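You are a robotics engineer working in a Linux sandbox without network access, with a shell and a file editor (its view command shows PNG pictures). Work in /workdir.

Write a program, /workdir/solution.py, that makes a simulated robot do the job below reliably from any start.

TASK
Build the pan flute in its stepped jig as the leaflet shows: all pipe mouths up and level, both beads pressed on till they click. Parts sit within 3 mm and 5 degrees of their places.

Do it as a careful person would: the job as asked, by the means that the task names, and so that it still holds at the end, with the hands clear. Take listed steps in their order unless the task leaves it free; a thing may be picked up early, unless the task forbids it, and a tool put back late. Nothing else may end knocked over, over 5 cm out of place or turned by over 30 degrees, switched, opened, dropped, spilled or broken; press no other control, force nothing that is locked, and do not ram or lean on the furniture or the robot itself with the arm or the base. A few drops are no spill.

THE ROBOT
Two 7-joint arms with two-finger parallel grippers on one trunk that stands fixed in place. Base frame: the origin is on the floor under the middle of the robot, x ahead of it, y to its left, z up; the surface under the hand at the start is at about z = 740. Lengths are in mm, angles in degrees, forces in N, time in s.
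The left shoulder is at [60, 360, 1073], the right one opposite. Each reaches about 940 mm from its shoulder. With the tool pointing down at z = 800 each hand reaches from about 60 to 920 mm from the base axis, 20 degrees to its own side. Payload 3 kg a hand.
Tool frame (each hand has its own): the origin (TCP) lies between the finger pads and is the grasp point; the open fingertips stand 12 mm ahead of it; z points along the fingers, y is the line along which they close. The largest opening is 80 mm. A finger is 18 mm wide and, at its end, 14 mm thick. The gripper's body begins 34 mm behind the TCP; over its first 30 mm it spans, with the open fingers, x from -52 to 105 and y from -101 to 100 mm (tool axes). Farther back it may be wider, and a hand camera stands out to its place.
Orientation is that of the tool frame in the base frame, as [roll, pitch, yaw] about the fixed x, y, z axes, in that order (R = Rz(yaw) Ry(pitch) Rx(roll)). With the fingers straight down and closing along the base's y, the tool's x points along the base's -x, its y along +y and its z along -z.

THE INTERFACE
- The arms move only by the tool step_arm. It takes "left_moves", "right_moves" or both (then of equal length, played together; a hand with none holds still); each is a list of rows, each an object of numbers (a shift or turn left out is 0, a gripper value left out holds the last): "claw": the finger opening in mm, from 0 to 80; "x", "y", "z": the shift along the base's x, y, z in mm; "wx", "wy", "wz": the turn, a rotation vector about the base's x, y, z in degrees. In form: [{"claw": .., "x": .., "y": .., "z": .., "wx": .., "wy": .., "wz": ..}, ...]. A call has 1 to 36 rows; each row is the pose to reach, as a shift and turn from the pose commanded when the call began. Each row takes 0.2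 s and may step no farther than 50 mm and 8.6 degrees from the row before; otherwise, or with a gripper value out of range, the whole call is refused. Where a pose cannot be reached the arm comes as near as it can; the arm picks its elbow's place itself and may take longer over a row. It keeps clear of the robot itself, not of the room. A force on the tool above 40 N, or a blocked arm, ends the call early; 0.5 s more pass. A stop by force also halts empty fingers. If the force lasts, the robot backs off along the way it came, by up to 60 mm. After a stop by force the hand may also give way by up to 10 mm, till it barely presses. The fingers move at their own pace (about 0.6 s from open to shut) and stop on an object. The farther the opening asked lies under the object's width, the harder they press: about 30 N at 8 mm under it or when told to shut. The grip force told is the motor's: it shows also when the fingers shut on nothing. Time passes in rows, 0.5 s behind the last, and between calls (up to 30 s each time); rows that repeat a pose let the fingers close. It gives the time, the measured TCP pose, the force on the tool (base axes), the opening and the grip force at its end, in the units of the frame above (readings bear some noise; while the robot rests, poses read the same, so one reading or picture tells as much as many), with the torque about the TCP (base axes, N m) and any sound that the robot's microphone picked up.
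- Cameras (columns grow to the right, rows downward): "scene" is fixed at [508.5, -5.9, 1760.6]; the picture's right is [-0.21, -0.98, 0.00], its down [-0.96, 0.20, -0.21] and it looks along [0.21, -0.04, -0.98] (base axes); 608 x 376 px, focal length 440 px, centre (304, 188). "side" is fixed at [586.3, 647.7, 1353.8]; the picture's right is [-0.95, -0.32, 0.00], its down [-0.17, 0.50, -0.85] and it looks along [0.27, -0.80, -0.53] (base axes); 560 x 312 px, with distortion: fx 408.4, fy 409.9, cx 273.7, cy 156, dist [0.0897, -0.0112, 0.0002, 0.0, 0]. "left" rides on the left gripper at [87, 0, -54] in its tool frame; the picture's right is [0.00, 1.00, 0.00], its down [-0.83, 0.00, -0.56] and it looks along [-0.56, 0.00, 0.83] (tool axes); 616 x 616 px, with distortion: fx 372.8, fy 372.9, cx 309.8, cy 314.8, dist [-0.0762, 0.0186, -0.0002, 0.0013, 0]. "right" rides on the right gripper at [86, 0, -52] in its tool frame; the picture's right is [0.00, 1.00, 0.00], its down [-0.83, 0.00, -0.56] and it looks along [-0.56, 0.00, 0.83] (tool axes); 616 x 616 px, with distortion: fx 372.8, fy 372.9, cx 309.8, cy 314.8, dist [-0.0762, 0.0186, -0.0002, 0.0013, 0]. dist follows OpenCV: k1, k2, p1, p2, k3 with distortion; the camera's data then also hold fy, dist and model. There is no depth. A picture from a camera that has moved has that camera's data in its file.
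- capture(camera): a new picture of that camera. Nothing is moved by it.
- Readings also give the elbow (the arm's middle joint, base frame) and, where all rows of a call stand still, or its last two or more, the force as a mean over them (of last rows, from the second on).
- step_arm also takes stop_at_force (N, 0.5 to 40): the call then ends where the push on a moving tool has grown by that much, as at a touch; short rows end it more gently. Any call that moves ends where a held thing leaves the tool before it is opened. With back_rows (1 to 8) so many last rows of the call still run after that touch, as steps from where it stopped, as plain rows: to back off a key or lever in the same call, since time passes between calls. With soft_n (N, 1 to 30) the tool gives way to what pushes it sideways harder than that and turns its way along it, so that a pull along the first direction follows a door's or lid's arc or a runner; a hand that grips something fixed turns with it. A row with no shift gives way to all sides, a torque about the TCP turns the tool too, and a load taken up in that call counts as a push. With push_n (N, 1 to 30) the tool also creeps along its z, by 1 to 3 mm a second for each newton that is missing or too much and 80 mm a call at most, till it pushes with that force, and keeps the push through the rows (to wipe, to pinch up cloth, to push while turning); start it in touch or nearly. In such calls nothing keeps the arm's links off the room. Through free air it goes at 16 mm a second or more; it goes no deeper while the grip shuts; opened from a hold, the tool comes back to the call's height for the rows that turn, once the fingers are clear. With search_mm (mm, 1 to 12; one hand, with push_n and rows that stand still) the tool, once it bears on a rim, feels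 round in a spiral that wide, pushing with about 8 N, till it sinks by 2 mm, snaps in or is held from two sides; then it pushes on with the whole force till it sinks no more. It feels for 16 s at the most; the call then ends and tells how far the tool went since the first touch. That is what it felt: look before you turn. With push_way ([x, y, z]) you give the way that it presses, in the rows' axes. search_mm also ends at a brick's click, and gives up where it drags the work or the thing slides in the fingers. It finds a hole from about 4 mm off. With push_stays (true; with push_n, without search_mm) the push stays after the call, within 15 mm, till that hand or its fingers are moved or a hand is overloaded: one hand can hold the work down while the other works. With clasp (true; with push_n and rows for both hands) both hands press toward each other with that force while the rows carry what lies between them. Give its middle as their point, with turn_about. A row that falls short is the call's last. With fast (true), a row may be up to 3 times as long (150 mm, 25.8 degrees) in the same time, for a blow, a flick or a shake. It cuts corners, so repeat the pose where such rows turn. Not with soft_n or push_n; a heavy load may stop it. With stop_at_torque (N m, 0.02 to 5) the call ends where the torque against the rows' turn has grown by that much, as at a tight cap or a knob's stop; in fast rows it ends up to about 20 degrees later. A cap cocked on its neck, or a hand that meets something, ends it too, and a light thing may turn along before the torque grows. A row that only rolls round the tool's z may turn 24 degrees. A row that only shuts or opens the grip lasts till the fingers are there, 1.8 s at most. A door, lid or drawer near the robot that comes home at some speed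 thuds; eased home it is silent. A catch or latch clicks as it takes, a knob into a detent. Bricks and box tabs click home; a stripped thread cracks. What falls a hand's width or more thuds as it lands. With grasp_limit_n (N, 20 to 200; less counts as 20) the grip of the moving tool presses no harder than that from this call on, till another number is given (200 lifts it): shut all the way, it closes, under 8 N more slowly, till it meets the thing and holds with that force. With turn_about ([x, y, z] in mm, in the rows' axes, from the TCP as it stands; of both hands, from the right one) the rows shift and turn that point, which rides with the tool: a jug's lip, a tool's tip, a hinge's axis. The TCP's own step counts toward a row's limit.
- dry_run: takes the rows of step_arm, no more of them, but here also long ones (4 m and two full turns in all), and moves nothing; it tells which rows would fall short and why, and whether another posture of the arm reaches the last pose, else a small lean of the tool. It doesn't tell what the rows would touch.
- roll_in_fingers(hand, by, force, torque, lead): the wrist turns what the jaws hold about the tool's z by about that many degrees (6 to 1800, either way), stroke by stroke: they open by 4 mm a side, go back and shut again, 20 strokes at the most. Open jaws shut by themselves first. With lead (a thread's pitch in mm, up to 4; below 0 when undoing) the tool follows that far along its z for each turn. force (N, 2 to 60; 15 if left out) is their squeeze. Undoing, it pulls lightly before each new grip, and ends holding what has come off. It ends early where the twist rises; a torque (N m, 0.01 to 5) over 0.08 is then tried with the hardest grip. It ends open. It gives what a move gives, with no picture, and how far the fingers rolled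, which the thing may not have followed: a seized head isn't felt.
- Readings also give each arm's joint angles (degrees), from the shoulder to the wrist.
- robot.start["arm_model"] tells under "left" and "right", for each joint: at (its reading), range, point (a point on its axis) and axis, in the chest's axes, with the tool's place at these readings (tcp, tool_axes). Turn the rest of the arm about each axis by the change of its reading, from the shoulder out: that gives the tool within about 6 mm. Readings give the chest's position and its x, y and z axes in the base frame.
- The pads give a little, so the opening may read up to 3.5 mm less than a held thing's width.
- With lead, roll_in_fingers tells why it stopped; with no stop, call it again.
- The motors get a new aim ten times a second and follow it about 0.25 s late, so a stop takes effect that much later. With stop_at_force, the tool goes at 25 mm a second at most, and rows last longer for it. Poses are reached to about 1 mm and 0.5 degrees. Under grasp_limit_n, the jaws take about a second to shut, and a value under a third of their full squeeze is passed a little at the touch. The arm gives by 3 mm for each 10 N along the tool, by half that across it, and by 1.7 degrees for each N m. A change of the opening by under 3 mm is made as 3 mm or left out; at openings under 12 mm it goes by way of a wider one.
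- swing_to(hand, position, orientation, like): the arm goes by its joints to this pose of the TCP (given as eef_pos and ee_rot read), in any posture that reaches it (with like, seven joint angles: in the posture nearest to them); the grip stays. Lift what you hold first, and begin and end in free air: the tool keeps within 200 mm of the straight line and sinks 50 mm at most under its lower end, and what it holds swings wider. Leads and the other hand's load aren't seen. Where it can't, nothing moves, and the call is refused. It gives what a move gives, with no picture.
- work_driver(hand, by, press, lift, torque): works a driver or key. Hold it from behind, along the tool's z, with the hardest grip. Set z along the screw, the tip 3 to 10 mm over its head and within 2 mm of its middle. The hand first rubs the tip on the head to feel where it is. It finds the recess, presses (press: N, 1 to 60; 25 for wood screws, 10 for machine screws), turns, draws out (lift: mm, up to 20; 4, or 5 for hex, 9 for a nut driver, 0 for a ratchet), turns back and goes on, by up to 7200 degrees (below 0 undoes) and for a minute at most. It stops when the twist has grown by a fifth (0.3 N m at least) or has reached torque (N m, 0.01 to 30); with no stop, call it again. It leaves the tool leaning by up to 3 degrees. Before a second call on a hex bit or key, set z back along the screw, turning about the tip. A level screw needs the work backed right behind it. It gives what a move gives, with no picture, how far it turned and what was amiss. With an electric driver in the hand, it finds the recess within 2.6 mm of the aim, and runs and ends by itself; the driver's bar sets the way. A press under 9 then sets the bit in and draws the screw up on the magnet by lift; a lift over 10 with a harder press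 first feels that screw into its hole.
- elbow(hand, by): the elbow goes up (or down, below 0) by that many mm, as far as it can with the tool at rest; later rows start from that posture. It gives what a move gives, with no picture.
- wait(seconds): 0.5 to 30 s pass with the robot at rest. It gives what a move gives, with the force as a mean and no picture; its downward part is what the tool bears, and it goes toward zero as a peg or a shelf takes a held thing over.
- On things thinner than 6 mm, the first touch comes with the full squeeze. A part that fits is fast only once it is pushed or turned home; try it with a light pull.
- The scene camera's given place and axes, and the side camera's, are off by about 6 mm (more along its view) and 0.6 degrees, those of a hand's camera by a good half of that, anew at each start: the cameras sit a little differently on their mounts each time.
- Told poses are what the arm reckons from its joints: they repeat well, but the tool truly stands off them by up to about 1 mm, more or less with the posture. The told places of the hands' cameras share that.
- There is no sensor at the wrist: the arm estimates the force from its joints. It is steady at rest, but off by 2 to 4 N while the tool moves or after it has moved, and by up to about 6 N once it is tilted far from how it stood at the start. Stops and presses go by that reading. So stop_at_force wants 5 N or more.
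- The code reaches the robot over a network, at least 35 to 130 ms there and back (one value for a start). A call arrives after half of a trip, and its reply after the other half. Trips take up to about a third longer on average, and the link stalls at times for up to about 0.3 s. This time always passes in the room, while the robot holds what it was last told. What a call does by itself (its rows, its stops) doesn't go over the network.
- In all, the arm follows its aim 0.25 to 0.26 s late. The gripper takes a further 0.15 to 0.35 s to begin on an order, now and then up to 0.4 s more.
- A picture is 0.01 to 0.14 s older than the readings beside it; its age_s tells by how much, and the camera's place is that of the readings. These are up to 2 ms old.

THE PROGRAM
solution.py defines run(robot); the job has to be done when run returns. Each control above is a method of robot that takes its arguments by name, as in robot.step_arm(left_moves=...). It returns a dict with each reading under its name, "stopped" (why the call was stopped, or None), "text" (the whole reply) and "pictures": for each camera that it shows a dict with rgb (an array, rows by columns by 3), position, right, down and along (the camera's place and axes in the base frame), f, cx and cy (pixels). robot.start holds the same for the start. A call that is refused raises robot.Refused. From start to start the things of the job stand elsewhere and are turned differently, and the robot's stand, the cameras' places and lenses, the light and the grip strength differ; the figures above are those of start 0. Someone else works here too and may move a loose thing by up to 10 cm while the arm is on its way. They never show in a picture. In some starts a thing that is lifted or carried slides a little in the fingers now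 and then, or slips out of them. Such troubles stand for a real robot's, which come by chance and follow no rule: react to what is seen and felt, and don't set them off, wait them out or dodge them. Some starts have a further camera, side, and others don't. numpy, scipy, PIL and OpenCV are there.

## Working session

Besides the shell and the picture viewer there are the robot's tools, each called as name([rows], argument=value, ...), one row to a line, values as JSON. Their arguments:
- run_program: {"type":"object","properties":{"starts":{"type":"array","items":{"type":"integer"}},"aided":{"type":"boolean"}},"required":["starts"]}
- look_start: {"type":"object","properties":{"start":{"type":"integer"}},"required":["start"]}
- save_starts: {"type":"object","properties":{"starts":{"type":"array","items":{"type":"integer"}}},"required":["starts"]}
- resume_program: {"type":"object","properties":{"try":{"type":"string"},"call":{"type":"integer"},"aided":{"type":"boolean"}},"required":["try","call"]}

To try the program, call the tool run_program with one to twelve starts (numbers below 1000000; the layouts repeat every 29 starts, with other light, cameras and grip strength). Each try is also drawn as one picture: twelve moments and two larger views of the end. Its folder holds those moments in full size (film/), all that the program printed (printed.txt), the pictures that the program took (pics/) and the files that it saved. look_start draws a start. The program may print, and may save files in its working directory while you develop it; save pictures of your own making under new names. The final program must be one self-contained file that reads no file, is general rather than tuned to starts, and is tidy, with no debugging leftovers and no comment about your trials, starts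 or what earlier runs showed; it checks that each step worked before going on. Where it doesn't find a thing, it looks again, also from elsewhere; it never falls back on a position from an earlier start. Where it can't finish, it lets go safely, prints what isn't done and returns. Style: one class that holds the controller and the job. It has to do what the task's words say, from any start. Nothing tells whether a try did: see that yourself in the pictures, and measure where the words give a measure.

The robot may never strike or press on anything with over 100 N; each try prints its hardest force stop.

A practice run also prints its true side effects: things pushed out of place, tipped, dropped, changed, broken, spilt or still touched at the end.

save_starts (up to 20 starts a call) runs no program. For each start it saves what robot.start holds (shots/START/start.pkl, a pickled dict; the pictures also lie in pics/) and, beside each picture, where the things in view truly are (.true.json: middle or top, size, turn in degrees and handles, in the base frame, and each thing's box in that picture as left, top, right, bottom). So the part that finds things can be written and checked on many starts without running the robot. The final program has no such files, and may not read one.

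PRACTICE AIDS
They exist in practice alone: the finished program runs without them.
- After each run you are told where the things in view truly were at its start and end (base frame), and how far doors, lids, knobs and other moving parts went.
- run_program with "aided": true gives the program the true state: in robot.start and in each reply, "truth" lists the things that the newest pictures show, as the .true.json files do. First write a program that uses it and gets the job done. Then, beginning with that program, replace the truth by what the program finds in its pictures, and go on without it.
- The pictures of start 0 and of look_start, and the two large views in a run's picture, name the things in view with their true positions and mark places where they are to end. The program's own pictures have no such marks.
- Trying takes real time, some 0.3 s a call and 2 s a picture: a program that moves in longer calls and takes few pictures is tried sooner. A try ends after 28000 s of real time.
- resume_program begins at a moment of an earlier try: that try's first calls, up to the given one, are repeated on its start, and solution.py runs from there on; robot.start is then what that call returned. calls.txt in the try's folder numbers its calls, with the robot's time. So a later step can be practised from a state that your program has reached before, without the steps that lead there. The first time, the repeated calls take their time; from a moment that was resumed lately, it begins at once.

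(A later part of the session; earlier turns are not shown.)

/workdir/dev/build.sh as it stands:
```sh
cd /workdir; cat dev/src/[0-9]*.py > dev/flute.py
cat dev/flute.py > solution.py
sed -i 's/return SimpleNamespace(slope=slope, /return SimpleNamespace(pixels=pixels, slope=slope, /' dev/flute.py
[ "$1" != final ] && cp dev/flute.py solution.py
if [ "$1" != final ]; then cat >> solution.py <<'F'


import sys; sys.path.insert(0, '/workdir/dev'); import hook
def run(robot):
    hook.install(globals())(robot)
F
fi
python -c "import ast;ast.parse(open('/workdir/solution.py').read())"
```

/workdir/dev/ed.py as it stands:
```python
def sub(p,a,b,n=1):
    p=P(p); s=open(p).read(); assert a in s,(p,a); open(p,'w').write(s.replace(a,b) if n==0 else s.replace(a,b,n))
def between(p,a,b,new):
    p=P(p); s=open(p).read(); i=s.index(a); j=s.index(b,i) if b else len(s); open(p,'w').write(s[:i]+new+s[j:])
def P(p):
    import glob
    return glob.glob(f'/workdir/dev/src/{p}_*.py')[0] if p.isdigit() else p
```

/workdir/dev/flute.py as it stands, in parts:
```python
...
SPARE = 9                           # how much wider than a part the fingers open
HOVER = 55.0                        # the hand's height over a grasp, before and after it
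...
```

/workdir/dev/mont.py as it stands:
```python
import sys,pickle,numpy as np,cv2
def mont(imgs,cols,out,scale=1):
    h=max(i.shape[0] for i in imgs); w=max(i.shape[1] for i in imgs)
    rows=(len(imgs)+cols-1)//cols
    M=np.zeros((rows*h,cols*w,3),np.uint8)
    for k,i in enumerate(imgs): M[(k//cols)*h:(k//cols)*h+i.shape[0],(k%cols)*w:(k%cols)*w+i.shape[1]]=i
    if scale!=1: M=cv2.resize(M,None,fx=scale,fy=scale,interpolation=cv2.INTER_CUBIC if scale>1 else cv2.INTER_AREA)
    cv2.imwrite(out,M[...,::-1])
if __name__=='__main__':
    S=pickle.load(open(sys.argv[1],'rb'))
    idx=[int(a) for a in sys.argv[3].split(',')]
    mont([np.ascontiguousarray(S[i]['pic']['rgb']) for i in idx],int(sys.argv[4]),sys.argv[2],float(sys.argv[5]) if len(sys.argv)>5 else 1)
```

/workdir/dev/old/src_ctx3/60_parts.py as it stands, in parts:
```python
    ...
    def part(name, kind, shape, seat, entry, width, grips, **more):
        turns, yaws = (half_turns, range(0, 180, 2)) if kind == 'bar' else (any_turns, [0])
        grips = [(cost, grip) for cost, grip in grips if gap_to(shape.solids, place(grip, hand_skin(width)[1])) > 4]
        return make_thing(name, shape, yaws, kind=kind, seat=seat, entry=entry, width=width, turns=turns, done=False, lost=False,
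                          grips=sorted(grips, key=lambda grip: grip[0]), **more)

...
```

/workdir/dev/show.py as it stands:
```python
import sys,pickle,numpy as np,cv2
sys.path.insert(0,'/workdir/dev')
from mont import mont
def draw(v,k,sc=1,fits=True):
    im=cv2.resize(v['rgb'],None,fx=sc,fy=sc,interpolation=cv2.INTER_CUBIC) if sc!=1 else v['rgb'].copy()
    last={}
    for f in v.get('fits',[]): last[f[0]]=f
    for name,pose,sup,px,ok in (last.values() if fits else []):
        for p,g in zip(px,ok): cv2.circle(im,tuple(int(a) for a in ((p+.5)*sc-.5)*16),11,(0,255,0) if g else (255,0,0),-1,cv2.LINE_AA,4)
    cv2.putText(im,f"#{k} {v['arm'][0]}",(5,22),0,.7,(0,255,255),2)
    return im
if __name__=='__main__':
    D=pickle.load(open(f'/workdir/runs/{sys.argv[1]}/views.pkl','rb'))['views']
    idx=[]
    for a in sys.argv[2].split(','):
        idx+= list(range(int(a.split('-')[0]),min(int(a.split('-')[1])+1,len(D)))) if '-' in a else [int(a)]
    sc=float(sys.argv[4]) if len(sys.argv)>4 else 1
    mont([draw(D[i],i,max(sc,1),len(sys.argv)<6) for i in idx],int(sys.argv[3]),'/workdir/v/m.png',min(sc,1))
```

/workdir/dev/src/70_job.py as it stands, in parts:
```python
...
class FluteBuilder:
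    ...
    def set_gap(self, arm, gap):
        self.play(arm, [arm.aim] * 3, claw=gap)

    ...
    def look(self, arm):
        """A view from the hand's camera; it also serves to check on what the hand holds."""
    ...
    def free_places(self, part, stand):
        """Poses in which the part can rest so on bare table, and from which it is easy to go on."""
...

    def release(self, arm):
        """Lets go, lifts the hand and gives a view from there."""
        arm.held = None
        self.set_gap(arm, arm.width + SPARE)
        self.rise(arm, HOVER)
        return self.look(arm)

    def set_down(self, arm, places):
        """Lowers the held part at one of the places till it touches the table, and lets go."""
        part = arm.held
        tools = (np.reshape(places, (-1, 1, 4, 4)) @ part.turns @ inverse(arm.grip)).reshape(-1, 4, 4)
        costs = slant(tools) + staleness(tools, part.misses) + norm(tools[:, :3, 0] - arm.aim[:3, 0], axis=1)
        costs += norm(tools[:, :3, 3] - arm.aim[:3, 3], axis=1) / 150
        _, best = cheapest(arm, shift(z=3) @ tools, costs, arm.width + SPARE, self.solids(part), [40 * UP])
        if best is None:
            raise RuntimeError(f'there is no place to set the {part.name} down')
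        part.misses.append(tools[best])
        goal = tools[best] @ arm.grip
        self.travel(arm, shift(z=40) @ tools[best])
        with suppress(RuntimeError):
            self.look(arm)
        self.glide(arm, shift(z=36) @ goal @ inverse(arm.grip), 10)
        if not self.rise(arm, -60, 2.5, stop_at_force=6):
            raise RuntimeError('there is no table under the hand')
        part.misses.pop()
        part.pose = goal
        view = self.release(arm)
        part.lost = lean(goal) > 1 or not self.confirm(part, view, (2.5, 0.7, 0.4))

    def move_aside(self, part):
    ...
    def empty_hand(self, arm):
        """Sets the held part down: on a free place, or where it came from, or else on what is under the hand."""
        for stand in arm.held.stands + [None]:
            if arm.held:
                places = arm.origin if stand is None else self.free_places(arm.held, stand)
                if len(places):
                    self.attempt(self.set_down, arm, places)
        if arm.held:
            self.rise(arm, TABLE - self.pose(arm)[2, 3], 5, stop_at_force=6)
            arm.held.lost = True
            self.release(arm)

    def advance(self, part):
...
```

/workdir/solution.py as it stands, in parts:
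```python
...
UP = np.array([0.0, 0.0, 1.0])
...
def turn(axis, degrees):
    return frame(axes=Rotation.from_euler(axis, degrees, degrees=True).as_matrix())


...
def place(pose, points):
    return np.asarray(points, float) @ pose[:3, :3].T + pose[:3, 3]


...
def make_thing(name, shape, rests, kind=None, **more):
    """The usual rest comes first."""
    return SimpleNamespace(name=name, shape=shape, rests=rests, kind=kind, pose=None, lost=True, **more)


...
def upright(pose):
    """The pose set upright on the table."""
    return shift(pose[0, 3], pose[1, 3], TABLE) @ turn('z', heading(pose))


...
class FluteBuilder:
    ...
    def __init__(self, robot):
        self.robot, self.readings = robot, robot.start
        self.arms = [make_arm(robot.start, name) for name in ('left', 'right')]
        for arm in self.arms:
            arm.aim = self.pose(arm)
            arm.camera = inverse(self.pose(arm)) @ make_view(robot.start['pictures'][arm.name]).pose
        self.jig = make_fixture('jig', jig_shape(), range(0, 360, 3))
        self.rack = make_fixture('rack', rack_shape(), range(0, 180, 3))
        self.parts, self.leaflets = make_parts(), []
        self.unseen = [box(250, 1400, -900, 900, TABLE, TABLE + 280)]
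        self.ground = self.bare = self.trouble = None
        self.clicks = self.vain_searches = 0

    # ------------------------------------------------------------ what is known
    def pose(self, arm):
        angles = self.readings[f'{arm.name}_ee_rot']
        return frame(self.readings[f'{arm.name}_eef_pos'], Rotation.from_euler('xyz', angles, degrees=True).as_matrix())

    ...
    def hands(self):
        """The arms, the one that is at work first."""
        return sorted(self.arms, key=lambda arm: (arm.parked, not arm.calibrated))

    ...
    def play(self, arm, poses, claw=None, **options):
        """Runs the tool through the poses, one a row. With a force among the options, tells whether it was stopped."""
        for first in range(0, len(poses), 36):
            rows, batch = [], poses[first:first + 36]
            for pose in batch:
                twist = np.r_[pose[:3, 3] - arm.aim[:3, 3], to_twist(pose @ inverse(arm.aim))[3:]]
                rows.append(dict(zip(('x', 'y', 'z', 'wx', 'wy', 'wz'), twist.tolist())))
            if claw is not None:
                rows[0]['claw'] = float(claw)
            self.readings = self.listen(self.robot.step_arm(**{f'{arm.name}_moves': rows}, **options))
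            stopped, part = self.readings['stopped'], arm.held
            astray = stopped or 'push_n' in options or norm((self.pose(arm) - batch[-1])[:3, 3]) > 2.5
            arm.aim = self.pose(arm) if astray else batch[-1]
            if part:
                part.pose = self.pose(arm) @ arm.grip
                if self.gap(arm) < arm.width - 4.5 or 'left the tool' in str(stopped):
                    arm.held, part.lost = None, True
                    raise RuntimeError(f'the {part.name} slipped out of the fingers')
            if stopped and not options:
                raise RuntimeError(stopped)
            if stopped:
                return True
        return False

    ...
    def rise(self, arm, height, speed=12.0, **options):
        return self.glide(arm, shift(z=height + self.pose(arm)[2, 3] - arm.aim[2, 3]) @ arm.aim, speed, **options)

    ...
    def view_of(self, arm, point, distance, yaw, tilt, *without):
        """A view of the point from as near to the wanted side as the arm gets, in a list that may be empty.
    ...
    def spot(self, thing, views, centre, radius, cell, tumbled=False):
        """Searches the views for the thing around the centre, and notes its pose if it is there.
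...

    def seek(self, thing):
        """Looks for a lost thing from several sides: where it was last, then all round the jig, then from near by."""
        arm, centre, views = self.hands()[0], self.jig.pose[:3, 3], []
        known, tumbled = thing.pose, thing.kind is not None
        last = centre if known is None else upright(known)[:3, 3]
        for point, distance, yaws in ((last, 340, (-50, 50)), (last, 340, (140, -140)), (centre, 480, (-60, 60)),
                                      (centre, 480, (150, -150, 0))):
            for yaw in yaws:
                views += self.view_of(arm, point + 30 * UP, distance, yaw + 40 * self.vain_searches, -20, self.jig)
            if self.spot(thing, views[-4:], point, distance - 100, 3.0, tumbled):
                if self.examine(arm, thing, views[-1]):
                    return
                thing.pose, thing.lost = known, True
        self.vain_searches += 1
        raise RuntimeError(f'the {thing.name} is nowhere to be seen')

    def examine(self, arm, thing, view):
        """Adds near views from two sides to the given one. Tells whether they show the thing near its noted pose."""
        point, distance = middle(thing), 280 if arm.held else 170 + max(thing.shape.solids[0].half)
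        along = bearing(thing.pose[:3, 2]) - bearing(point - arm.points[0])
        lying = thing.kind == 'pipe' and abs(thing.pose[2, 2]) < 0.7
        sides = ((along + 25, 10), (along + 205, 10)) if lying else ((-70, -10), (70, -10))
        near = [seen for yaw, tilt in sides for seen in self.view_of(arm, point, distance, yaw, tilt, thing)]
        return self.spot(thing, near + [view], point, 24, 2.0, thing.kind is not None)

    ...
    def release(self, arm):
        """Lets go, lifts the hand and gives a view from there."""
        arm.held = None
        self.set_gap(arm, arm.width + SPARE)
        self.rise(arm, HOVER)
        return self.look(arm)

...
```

```bash
cd /workdir && python dev/show.py 039_start552 9,10 2 1.2 nofits
```

```text
(no output)
```

View /workdir/v/m.png

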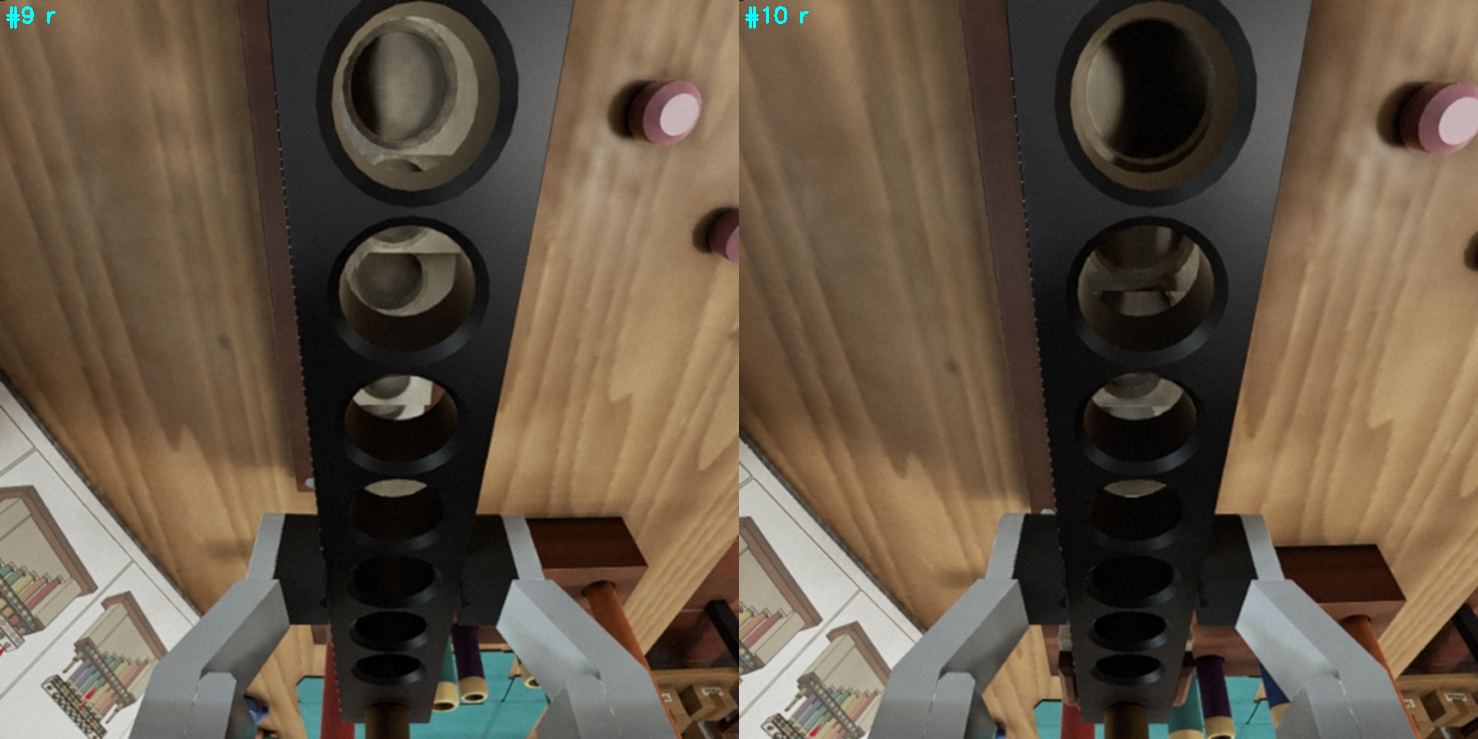

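```bash
cd /workdir && cat > dev/e16.py <<'E'
from ed import *
sub('70',"""            astray = stopped or 'push_n' in options or norm((self.pose(arm) - batch[-1])[:3, 3]) > 2.5
            arm.aim = self.pose(arm) if astray else batch[-1]
""","""            short = not options and norm((self.pose(arm) - batch[-1])[:3, 3]) > 2.5
            arm.aim = self.pose(arm) if stopped or short or 'push_n' in options else batch[-1]
""")
sub('70',"""        \"\"\"Lets go, lifts the hand and gives a view from there.\"\"\"
        arm.held = None
""","""        \"\"\"Stops pressing, lets go, lifts the hand and gives a view from there.\"\"\"
        arm.held = None
        if self.pose(arm)[2, 3] > arm.aim[2, 3] + 1:
            self.rise(arm, 0)
""")
between('70',"    def seek(self, thing):","    def examine(",'''    def seek(self, thing):
        """Looks for a lost thing from several sides: where it was last, then all round the jig, then from near by.
        Once that has failed twice, it begins farther out, on another side each time."""
        arm, centre, views = self.hands()[0], self.jig.pose[:3, 3], []
        known, tumbled, swing = thing.pose, thing.kind is not None, 137 * thing.searches
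        first = centre if known is None else upright(known)[:3, 3]
        if thing.searches > 1:
            first = centre + place(turn('z', swing), (280, 0, 0))
        for point, distance, yaws in ((first, 340, (-50, 50)), (first, 340, (140, -140)), (centre, 480, (-60, 60)),
                                      (centre, 480, (150, -150, 0))):
            for yaw in yaws:
                views += self.view_of(arm, point + 30 * UP, distance, yaw + swing, -20, self.jig)
            if self.spot(thing, views[-4:], point, distance - 100, 3.0, tumbled):
                if self.examine(arm, thing, views[-1]):
                    thing.searches = 0
                    return
                thing.pose, thing.lost = known, True
        thing.searches += 1
        raise RuntimeError(f'the {thing.name} is nowhere to be seen')

''')
sub('70',"""        self.clicks = self.vain_searches = 0
""","""        self.clicks = 0
""")
sub('60',"pose=None, lost=True, **more)","pose=None, lost=True, searches=0, **more)")
E
cd dev && python e16.py && cd .. && sh dev/build.sh && awk 'length>120{print FILENAME": "FNR}' dev/src/*.py; grep -n "vain" solution.py dev/hook.py; grep -c . solution.py; grep -h "stop_at_force': 16" runs/03[469]*/log.txt | grep -v stopped | cut -c1-170 | head -20;  grep -h "stop_at_force': 16" runs/03[469]*/log.txt | wc -l; grep -n "CHECKPOINT" runs/039_start555/log.txt | tail -9
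```

```text
1571
[   79]   play r n=5 claw=None {'stop_at_force': 16} t=58.2 at [765.3 -11.8 845.8] err [ 0.8  0.4  4.3  0.2 -0.1  0.1] F [0.7, 1.7, 5.8] gap 27.6 34.8 q [ 12  65  27  53 
[  481]   play l n=25 claw=None {'stop_at_force': 16} t=335.0 at [765.4  28.7 891.6] err [ 0.3 -0.2  4.6  0.2 -0.1  0.1] F [1.0, 1.1, 8.4] gap 15.0 35.3 q [ 18  50   8  7
[  507]   play l n=21 claw=None {'stop_at_force': 16} t=359.8 at [765.8   7.8 892. ] err [ 0.5 -0.   5.1 -0.1 -0.1  0.1] F [1.2, 0.1, 9.3] gap 15.0 34.9 q [ 17  55  13  6
[  537]   play l n=18 claw=None {'stop_at_force': 16} t=386.8 at [765.2 -13.2 892.6] err [ 0.2 -0.5  4.2 -0.2  0.  -0.2] F [1.0, -0.7, 8.8] gap 15.0 34.5 q [ 19  58  14  
[  571]   play l n=16 claw=None {'stop_at_force': 16} t=416.6 at [765.5 -33.9 891.7] err [ 0.7  0.   3.3 -0.1  0.1  0.2] F [1.1, 1.5, 6.8] gap 15.0 34.8 q [ 18  57  15  6
[  603]   play l n=13 claw=None {'stop_at_force': 16} t=446.4 at [765.3 -55.1 893.1] err [ 0.2 -0.2  4.  -0.1 -0.2  0.1] F [-0.6, 2.0, 7.9] gap 15.0 34.8 q [ 21  59  13  
[  704]   play r n=11 claw=None {'stop_at_force': 16} t=532.0 at [765.1 -75.2 892.6] err [ 0.1  0.   3.5 -0.1 -0.  -0.1] F [-1.6, -0.6, 5.7] gap 15.0 34.7 q [ -1  54  32 
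[  733]   play r n=9 claw=None {'stop_at_force': 16} t=559.0 at [765.6 -96.4 878.9] err [ 0.4 -0.1  4.   0.2 -0.  -0. ] F [-3.0, -1.0, 8.1] gap 15.9 34.9 q [-13  55  40  
[  771]   play r n=11 claw=None {'stop_at_force': 16} t=589.3 at [765.4  10.1 875.5] err [ 0.2  0.4  4.7  0.1 -0.   0.2] F [-1.5, -0.6, 7.1] gap 27.6 35.1 q [ 16  67  27 
[  800]   play r n=6 claw=None {'stop_at_force': 16} t=614.5 at [ 764.8 -127.5  893.1] err [ 0.8 -0.2  4.9 -0.  -0.  -0.1] F [-1.6, -0.9, 7.1] gap 18.0 35.1 q [  1  49  2
[  846]   play l n=6 claw=None {'stop_at_force': 16} t=650.1 at [766.8  58.3 893.1] err [ 0.4  0.   5.7  0.3 -0.1 -0.3] F [0.3, 0.6, 11.3] gap 17.1 34.4 q [ 25  53   0  6
[   88]   play r n=5 claw=None {'stop_at_force': 16} t=65.8 at [766.  -42.5 846. ] err [ 0.4  0.3  3.8  0.1 -0.2  0.1] F [-2.5, 0.4, 3.2] gap 27.6 33.5 q [ 15  59  16  62
[  123]   play r n=25 claw=None {'stop_at_force': 16} t=96.4 at [766.4 -21.5 892.4] err [ 0.2  1.3  3.6 -0.2 -0.  -0.2] F [-1.1, 1.2, 4.3] gap 15.0 33.9 q [  8  48  21  8
[  151]   play r n=21 claw=None {'stop_at_force': 16} t=121.5 at [766.2 -43.8 880. ] err [ 0.5 -0.1  4.   0.1  0.3  0. ] F [-2.0, 0.1, 6.7] gap 16.0 34.0 q [ 16  56  14  
[  195]   play r n=18 claw=None {'stop_at_force': 16} t=159.6 at [765.5 -64.1 880.5] err [0.2 0.5 4.7 0.1 0.3 0. ] F [-2.0, 0.0, 7.0] gap 16.0 34.1 q [15 48  4 78 37 51 8
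[  266]   play r n=16 claw=None {'stop_at_force': 16} t=228.0 at [766.  -84.  879.3] err [0.3 0.4 4.  0.  0.  0. ] F [-3.4, -1.7, 6.5] gap 15.8 34.3 q [ 13  52  12  69 -1
[  297]   play r n=14 claw=None {'stop_at_force': 16} t=258.0 at [ 765.9 -105.2  879.4] err [ 0.4  0.3  3.9 -0.1 -0.2  0.2] F [-2.6, -0.6, 4.1] gap 16.0 34.1 q [  2  48  
[  326]   play r n=11 claw=None {'stop_at_force': 16} t=285.0 at [ 766.2 -127.8  879.6] err [ 0.6 -0.5  4.1  0.3  0.1 -0.4] F [-1.0, 1.1, 5.8] gap 15.8 34.5 q [ 10  48  1
[  354]   play r n=9 claw=None {'stop_at_force': 16} t=312.2 at [ 766.1 -147.5  879.5] err [ 0.4  0.1  4.5  0.  -0.1  0.1] F [-2.0, 0.3, 5.9] gap 16.0 34.3 q [ -2  46  21
[  386]   play r n=11 claw=None {'stop_at_force': 16} t=340.6 at [766.  -63.4 876.5] err [ 1.  -0.4  3.9  0.1 -0.1 -0.3] F [-3.0, -2.1, 5.5] gap 27.6 33.8 q [ 13  54  15 
200
938:[  571] CHECKPOINT 259 advance second bead
963:[  582] CHECKPOINT 267 seat right
973:[  592] CHECKPOINT 272 advance second bead
1030:[  637] CHECKPOINT 290 advance second bead
1087:[  685] CHECKPOINT 310 advance second bead
1144:[  731] CHECKPOINT 328 advance second bead
1201:[  788] CHECKPOINT 347 advance second bead
1274:[  849] CHECKPOINT 371 advance second bead
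1331:[  898] CHECKPOINT 390 advance second bead
```

```bash
cd /workdir && grep -h -A12 "stop_at_force': 16" runs/03[469]*/log.txt | grep "play " | grep -A1 "stop_at_force': 16" | grep -v "^--" | sed -e 's/q \[[^]]*\]//' | cut -c9-330 | head -12; grep -h "stop_at_force': 16" runs/03[469]*/log.txt | grep -c "stop.*touch\|grown\|stopped"; sed -n 148p runs/039_start552/log.txt; grep -B12 -A3 "passed its limit" runs/013_start102/log.txt | cut -c1-250 | head -30
```

```text
  play r n=5 claw=None {'stop_at_force': 16} t=58.2 at [765.3 -11.8 845.8] err [ 0.8  0.4  4.3  0.2 -0.1  0.1] F [0.7, 1.7, 5.8] gap 27.6 34.8   
  play r n=3 claw=37  t=60.5 at [765.2 -11.9 845.7] err [-0.1 -0.1 -0.1  0.   0.   0. ] F [-0.2, 1.4, 0.3] gap 37.5 0.0   
  play l n=25 claw=None {'stop_at_force': 16} t=335.0 at [765.4  28.7 891.6] err [ 0.3 -0.2  4.6  0.2 -0.1  0.1] F [1.0, 1.1, 8.4] gap 15.0 35.3   
  play l n=3 claw=25  t=337.2 at [765.3  28.8 891.6] err [-0.1  0.1  0.   0.1  0.1 -0. ] F [1.9, 0.6, 1.9] gap 24.9 0.0   
  play l n=21 claw=None {'stop_at_force': 16} t=359.8 at [765.8   7.8 892. ] err [ 0.5 -0.   5.1 -0.1 -0.1  0.1] F [1.2, 0.1, 9.3] gap 15.0 34.9   
  play l n=3 claw=25  t=362.1 at [765.7   7.9 892. ] err [-0.1  0.1  0.   0.1  0.   0. ] F [2.0, -0.3, 1.7] gap 24.9 0.0   
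  play l n=18 claw=None {'stop_at_force': 16} t=386.8 at [765.2 -13.2 892.6] err [ 0.2 -0.5  4.2 -0.2  0.  -0.2] F [1.0, -0.7, 8.8] gap 15.0 34.5   
  play l n=3 claw=25  t=389.0 at [765.3 -13.1 892.6] err [ 0.1  0.1  0.   0.1  0.1 -0. ] F [2.0, -0.3, 1.8] gap 24.9 0.1   
  play l n=16 claw=None {'stop_at_force': 16} t=416.6 at [765.5 -33.9 891.7] err [ 0.7  0.   3.3 -0.1  0.1  0.2] F [1.1, 1.5, 6.8] gap 15.0 34.8   
  play l n=3 claw=25  t=418.8 at [765.4 -33.9 891.7] err [-0.1  0.   0.   0.  -0.1 -0.1] F [2.1, 1.1, 2.5] gap 24.9 0.1   
  play l n=13 claw=None {'stop_at_force': 16} t=446.4 at [765.3 -55.1 893.1] err [ 0.2 -0.2  4.  -0.1 -0.2  0.1] F [-0.6, 2.0, 7.9] gap 15.0 34.8   
  play l n=3 claw=25  t=448.6 at [765.3 -55.1 893.1] err [0.  0.  0.  0.1 0.  0. ] F [0.4, 1.5, 2.5] gap 24.9 0.0   
3
[   82]   play r n=5 claw=None {'stop_at_force': 16} t=57.5 at [765.  -13.5 845.2] err [ 0.2  0.4  4.2  0.1 -0.3  0.1] F [-2.0, 0.0, 8.9] gap 27.4 35.1 q [ 13  65  26  53 -26  67 -55]  
[  564]     fit second bead [85] sup 0.83 n 48 at [425.4 -63.8 899.1] 89.8 d [-2.08  0.66  1.1  -0.03 -0.25 -0.04] 0.0s
[  564] sight_jig #85
[  564]     fit whole [85] sup 0.77 n 163 at [512.3 -63.7 739.8] -179.9 d [ 1.45  0.03  0.95 -0.07 -0.06  0.14] 0.0s
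[  564] sight_jig -> True 0.0s
[  566]   play l n=1 claw=None  t=347.8 at [422.8 -64.4 911.4] err [-0.5 -0.6  0.2 -0.4  0.1  0.2] F [-0.2, 1.5, 2.0] gap 17.0 39.3 q [ 65  32 -22  98  19  83   6]  
[  570]   play l n=6 claw=None {'stop_at_force': 16} t=349.6 at [423.6 -64.1 893.6] err [ 0.3 -0.3  5.4 -0.4 -0.   0.2] F [-4.1, 3.5, 14.4] gap 17.0 38.6 q [ 66  33 -23  99  20  81   5]  {'heard': 'snap'}
[  571]   look #86
[  571] inspect left #86
[  572]     fit second bead [86] sup 0.78 n 48 at [424.9 -64.3 875. ] 90.3 d [-0.85  0.69  0.32 -0.   -0.05 -0.01] 0.0s
[  572]     fit second bead [86] sup 0.78 n 48 at [425.4 -64.6 874. ] 90.3 d [-1.91  0.67  0.96  0.04 -0.01  0.  ] 0.0s
[  572] above_seat left
[  572] above_seat -> 1.3505171812453227 0.0s
[  580]   play l n=11 claw=None {'stop_at_force': 28} t=352.4 at [424.6 -65.  890.7] err [ 1.3 -1.2 18.5 -0.3 -0.3  0.3] F [-4.4, 3.7, 4.3] gap 17.0 39.0 q [ 66  34 -23  99  20  81   5]  {'stops so far': '1, the hardest at 41 N', 'stopped in row 11 (
[  581]   look #87
[  587]   play l n=3 claw=26  t=354.5 at [424.6 -64.7 890.8] err [ 0.   0.3  0.1 -0.2 -0.1 -0.1] F [-1.2, 1.4, 1.7] gap 26.0 0.5 q [ 66  34 -23  99  20  80   5]  {'stops so far': '1, the hardest at 41 N'}
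[  588]   play l n=5 claw=None  t=356.1 at [425.3 -65.2 944.7] err [ 0.7 -0.2 -1.1 -0.2 -0.1 -0.1] F [-0.9, 0.6, -0.3] gap 26.0 0.0 q [ 66  29 -23  97  18  86   7]  {'stops so far': '1, the hardest at 41 N'}
```

```bash
cd /workdir && cat > dev/e17.py <<'E'
from ed import *
sub('70',"""            short = not options and norm((self.pose(arm) - batch[-1])[:3, 3]) > 2.5
            arm.aim = self.pose(arm) if stopped or short or 'push_n' in options else batch[-1]
""","""            astray = stopped or 'push_n' in options or norm((self.pose(arm) - batch[-1])[:3, 3]) > 2.5
            arm.aim = self.pose(arm) if astray else batch[-1]
""")
between('70',"    def release(self, arm):","    def set_down(",'''    def release(self, arm):
        """Lets go, lifts the hand and gives a view from there. If that is disturbed, the part counts as lost."""
        part, arm.held = arm.held, None
        part.lost = True
        try:
            self.set_gap(arm, arm.width + SPARE)
        except RuntimeError:    # a stop by force halts the fingers
            self.set_gap(arm, arm.width + SPARE)
        self.rise(arm, HOVER)
        part.lost = False
        return self.look(arm)

''')
sub('70',"""        for stand in arm.held.stands + [None]:
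            if arm.held:
                places = arm.origin if stand is None else self.free_places(arm.held, stand)
""","""        part = arm.held
        for stand in part.stands + [None]:
            if arm.held:
                places = arm.origin if stand is None else self.free_places(part, stand)
""")
sub('70',"""            arm.held.lost = True
            self.release(arm)
""","""            self.release(arm)
            part.lost = True
""")
E
cd dev && python e17.py && cd .. && rm -f dev/faults.txt && sh dev/build.sh && diff dev/old/src_v2a/70_job.py dev/src/70_job.py; echo 039_start555/ck_272.pkl > dev/resume.txt
```

```text
17c17
<         self.clicks = self.vain_searches = 0
---
>         self.clicks = 0
249c249,250
<         """Looks for a lost thing from several sides: where it was last, then all round the jig, then from near by."""
---
>         """Looks for a lost thing from several sides: where it was last, then all round the jig, then from near by.
>         Once that has failed twice, it begins farther out, on another side each time."""
251,253c252,256
<         known, tumbled = thing.pose, thing.kind is not None
<         last = centre if known is None else upright(known)[:3, 3]
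<         for point, distance, yaws in ((last, 340, (-50, 50)), (last, 340, (140, -140)), (centre, 480, (-60, 60)),
---
>         known, tumbled, swing = thing.pose, thing.kind is not None, 137 * thing.searches
>         first = centre if known is None else upright(known)[:3, 3]
>         if thing.searches > 1:
>             first = centre + place(turn('z', swing), (280, 0, 0))
>         for point, distance, yaws in ((first, 340, (-50, 50)), (first, 340, (140, -140)), (centre, 480, (-60, 60)),
256c259
<                 views += self.view_of(arm, point + 30 * UP, distance, yaw + 40 * self.vain_searches, -20, self.jig)
---
>                 views += self.view_of(arm, point + 30 * UP, distance, yaw + swing, -20, self.jig)
258a262
>                     thing.searches = 0
261c265
<         self.vain_searches += 1
---
>         thing.searches += 1
512,514c516,522
<         """Lets go, lifts the hand and gives a view from there."""
<         arm.held = None
<         self.set_gap(arm, arm.width + SPARE)
---
>         """Lets go, lifts the hand and gives a view from there. If that is disturbed, the part counts as lost."""
>         part, arm.held = arm.held, None
>         part.lost = True
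>         try:
>             self.set_gap(arm, arm.width + SPARE)
>         except RuntimeError:    # a stop by force halts the fingers
>             self.set_gap(arm, arm.width + SPARE)
515a524
>         part.lost = False
726c735,736
<         for stand in arm.held.stands + [None]:
---
>         part = arm.held
>         for stand in part.stands + [None]:
728c738
<                 places = arm.origin if stand is None else self.free_places(arm.held, stand)
---
>                 places = arm.origin if stand is None else self.free_places(part, stand)
733d742
<             arm.held.lost = True
734a744
>             part.lost = True
```

resume_program(try="039_start555", call=272)

```text
start 555: the program ran to its end; ended at 1005 s after 170 calls; force stops 0; side effects: none; picture: runs/040_start555/film.png
truly, at the start (base frame, mm): pegged flute bar middle [359.0, -63.0, 767.0], turned -93.0 degrees; upper flute bar middle [271.0, -44.0, 747.0], turned -91.0 degrees; flute pipe middle [698.0, -85.0, 812.0], turned -180.0 degrees; flute pipe middle [698.0, 65.0, 805.0], turned 180.0 degrees; flute pipe middle [742.0, -60.0, 798.0], turned 180.0 degrees; flute pipe middle [742.0, 40.0, 795.0], turned 180.0 degrees; flute pipe middle [698.0, -35.0, 790.0], turned 180.0 degrees; flute pipe middle [698.0, 15.0, 785.0], turned 180.0 degrees; flute pipe middle [742.0, -10.0, 780.0], turned 180.0 degrees; locking bead middle [390.0, 86.0, 749.0], turned -65.0 degrees; locking bead middle [595.0, 80.0, 749.0], turned -51.0 degrees; leaflet middle [495.0, -327.0, 873.0], turned 172.0 degrees
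truly, at the end (base frame, mm): pegged flute bar middle [516.0, -65.0, 859.0], turned 180.0 degrees; upper flute bar middle [515.0, -65.0, 869.0], turned -180.0 degrees; flute pipe middle [578.0, -65.0, 828.0], turned 170.0 degrees; flute pipe middle [558.0, -65.0, 835.0], turned 111.0 degrees; flute pipe middle [536.0, -65.0, 842.0], turned 31.0 degrees; flute pipe middle [516.0, -65.0, 845.0], turned 110.0 degrees; flute pipe middle [494.0, -65.0, 850.0], turned 120.0 degrees; flute pipe middle [473.0, -65.0, 855.0], turned 111.0 degrees; flute pipe middle [453.0, -65.0, 860.0], turned 121.0 degrees; locking bead middle [426.0, -65.0, 885.0], turned -126.0 degrees; locking bead middle [814.0, -438.0, 749.0], turned -136.0 degrees; leaflet middle [495.0, -327.0, 873.0], turned 172.0 degrees
truly, parts that move: teal gift box inner wall turns from 90 (shut) to 0 (open) degrees: -0 at the start, -0 to -0 on the way, -0 at the end; teal gift box wall top turns from 90 (shut) to 0 (open) degrees: -0 at the start, -0 to -0 on the way, -0 at the end; teal gift box left front ear turns from 90 (shut) to 0 (open) degrees: -0 at the start, -0 to -0 on the way, -0 at the end; teal gift box front wall turns from 90 (shut) to 0 (open) degrees: -0 at the start, -0 to -0 on the way, -0 at the end; teal gift box right front ear turns from 90 (shut) to 0 (open) degrees: -0 at the start, -0 to -0 on the way, -0 at the end; teal gift box left side turns from 90 (shut) to 0 (open) degrees: -0 at the start, -0 to -0 on the way, -0 at the end
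TROUBLE t=516 n=290 second bead : the second bead is nowhere to be seen
TROUBLE t=577 n=310 second bead : the second bead is nowhere to be seen
TROUBLE t=634 n=328 second bead : the second bead is nowhere to be seen
TROUBLE t=694 n=348 second bead : the second bead is nowhere to be seen
TROUBLE t=741 n=366 second bead : the second bead is nowhere to be seen
TROUBLE t=806 n=385 second bead : the second bead is nowhere to be seen
TROUBLE t=866 n=403 second bead : the second bead is nowhere to be seen
TROUBLE t=934 n=422 second bead : the second bead is nowhere to be seen
TROUBLE t=998 n=441 second bead : the second bead is nowhere to be seen
Not in place: second bead (the second bead is nowhere to be seen).
real 529 clock 1005.3 clicks 1 leaflets 2
```

```bash
cd /workdir && rm -f dev/faults.txt && sh dev/build.sh final && cp solution.py dev/final_v2.py && cp -r dev/src dev/old/src_v2 && wc solution.py && awk 'length>120{print "long", FNR}' solution.py; grep -n "open(\|pickle\|import \|print(\|truth\|hook" solution.py; python - <<'E'
import ast,re
src=open('/workdir/solution.py').read(); t=ast.parse(src)
names=[n.name for n in ast.walk(t) if isinstance(n,(ast.FunctionDef,ast.ClassDef))]
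for n in t.body:
    if isinstance(n,ast.Assign):
        for x in ast.walk(n.targets[0]):
            if isinstance(x,ast.Name): names.append(x.id)
    if isinstance(n,(ast.Import,ast.ImportFrom)): names+=[a.asname or a.name for a in n.names]
print('used once:',[n for n in names if len(re.findall(r'\b'+n+r'\b',src))<2])
for f in ast.walk(t):
    if isinstance(f,ast.FunctionDef):
        st={x.id for x in ast.walk(f) if isinstance(x,ast.Name) and isinstance(x.ctx,ast.Store)}|{a.arg for a in f.args.args}
        ld={x.id for x in ast.walk(f) if isinstance(x,ast.Name) and isinstance(x.ctx,ast.Load)}
        u=st-ld-{'_','self'}
        if u: print('unused in',f.name,u)
for c in re.findall(r"^    '([a-z ]+)': \(",src,re.M):
    if len(re.findall(c,src))<2 and not c.startswith('lit'): print('colour',c)
E
python -m pyflakes solution.py 2>&1 | head -3
```

```text
  1851  12814 100246 solution.py
2:from collections import namedtuple
3:from contextlib import suppress
4:from functools import lru_cache
5:from heapq import heappop, heappush
6:from itertools import product
7:from types import SimpleNamespace
9:import cv2
10:import numpy as np
11:from numpy.linalg import norm
12:from scipy.optimize import least_squares
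13:from scipy.spatial.transform import Rotation
1843:        print(f"Not in place: {', '.join(undone)} ({self.trouble})." if undone else 'The pan flute is built.')
used once: ['run', '__init__']
python3.13: No module named pyflakes
```

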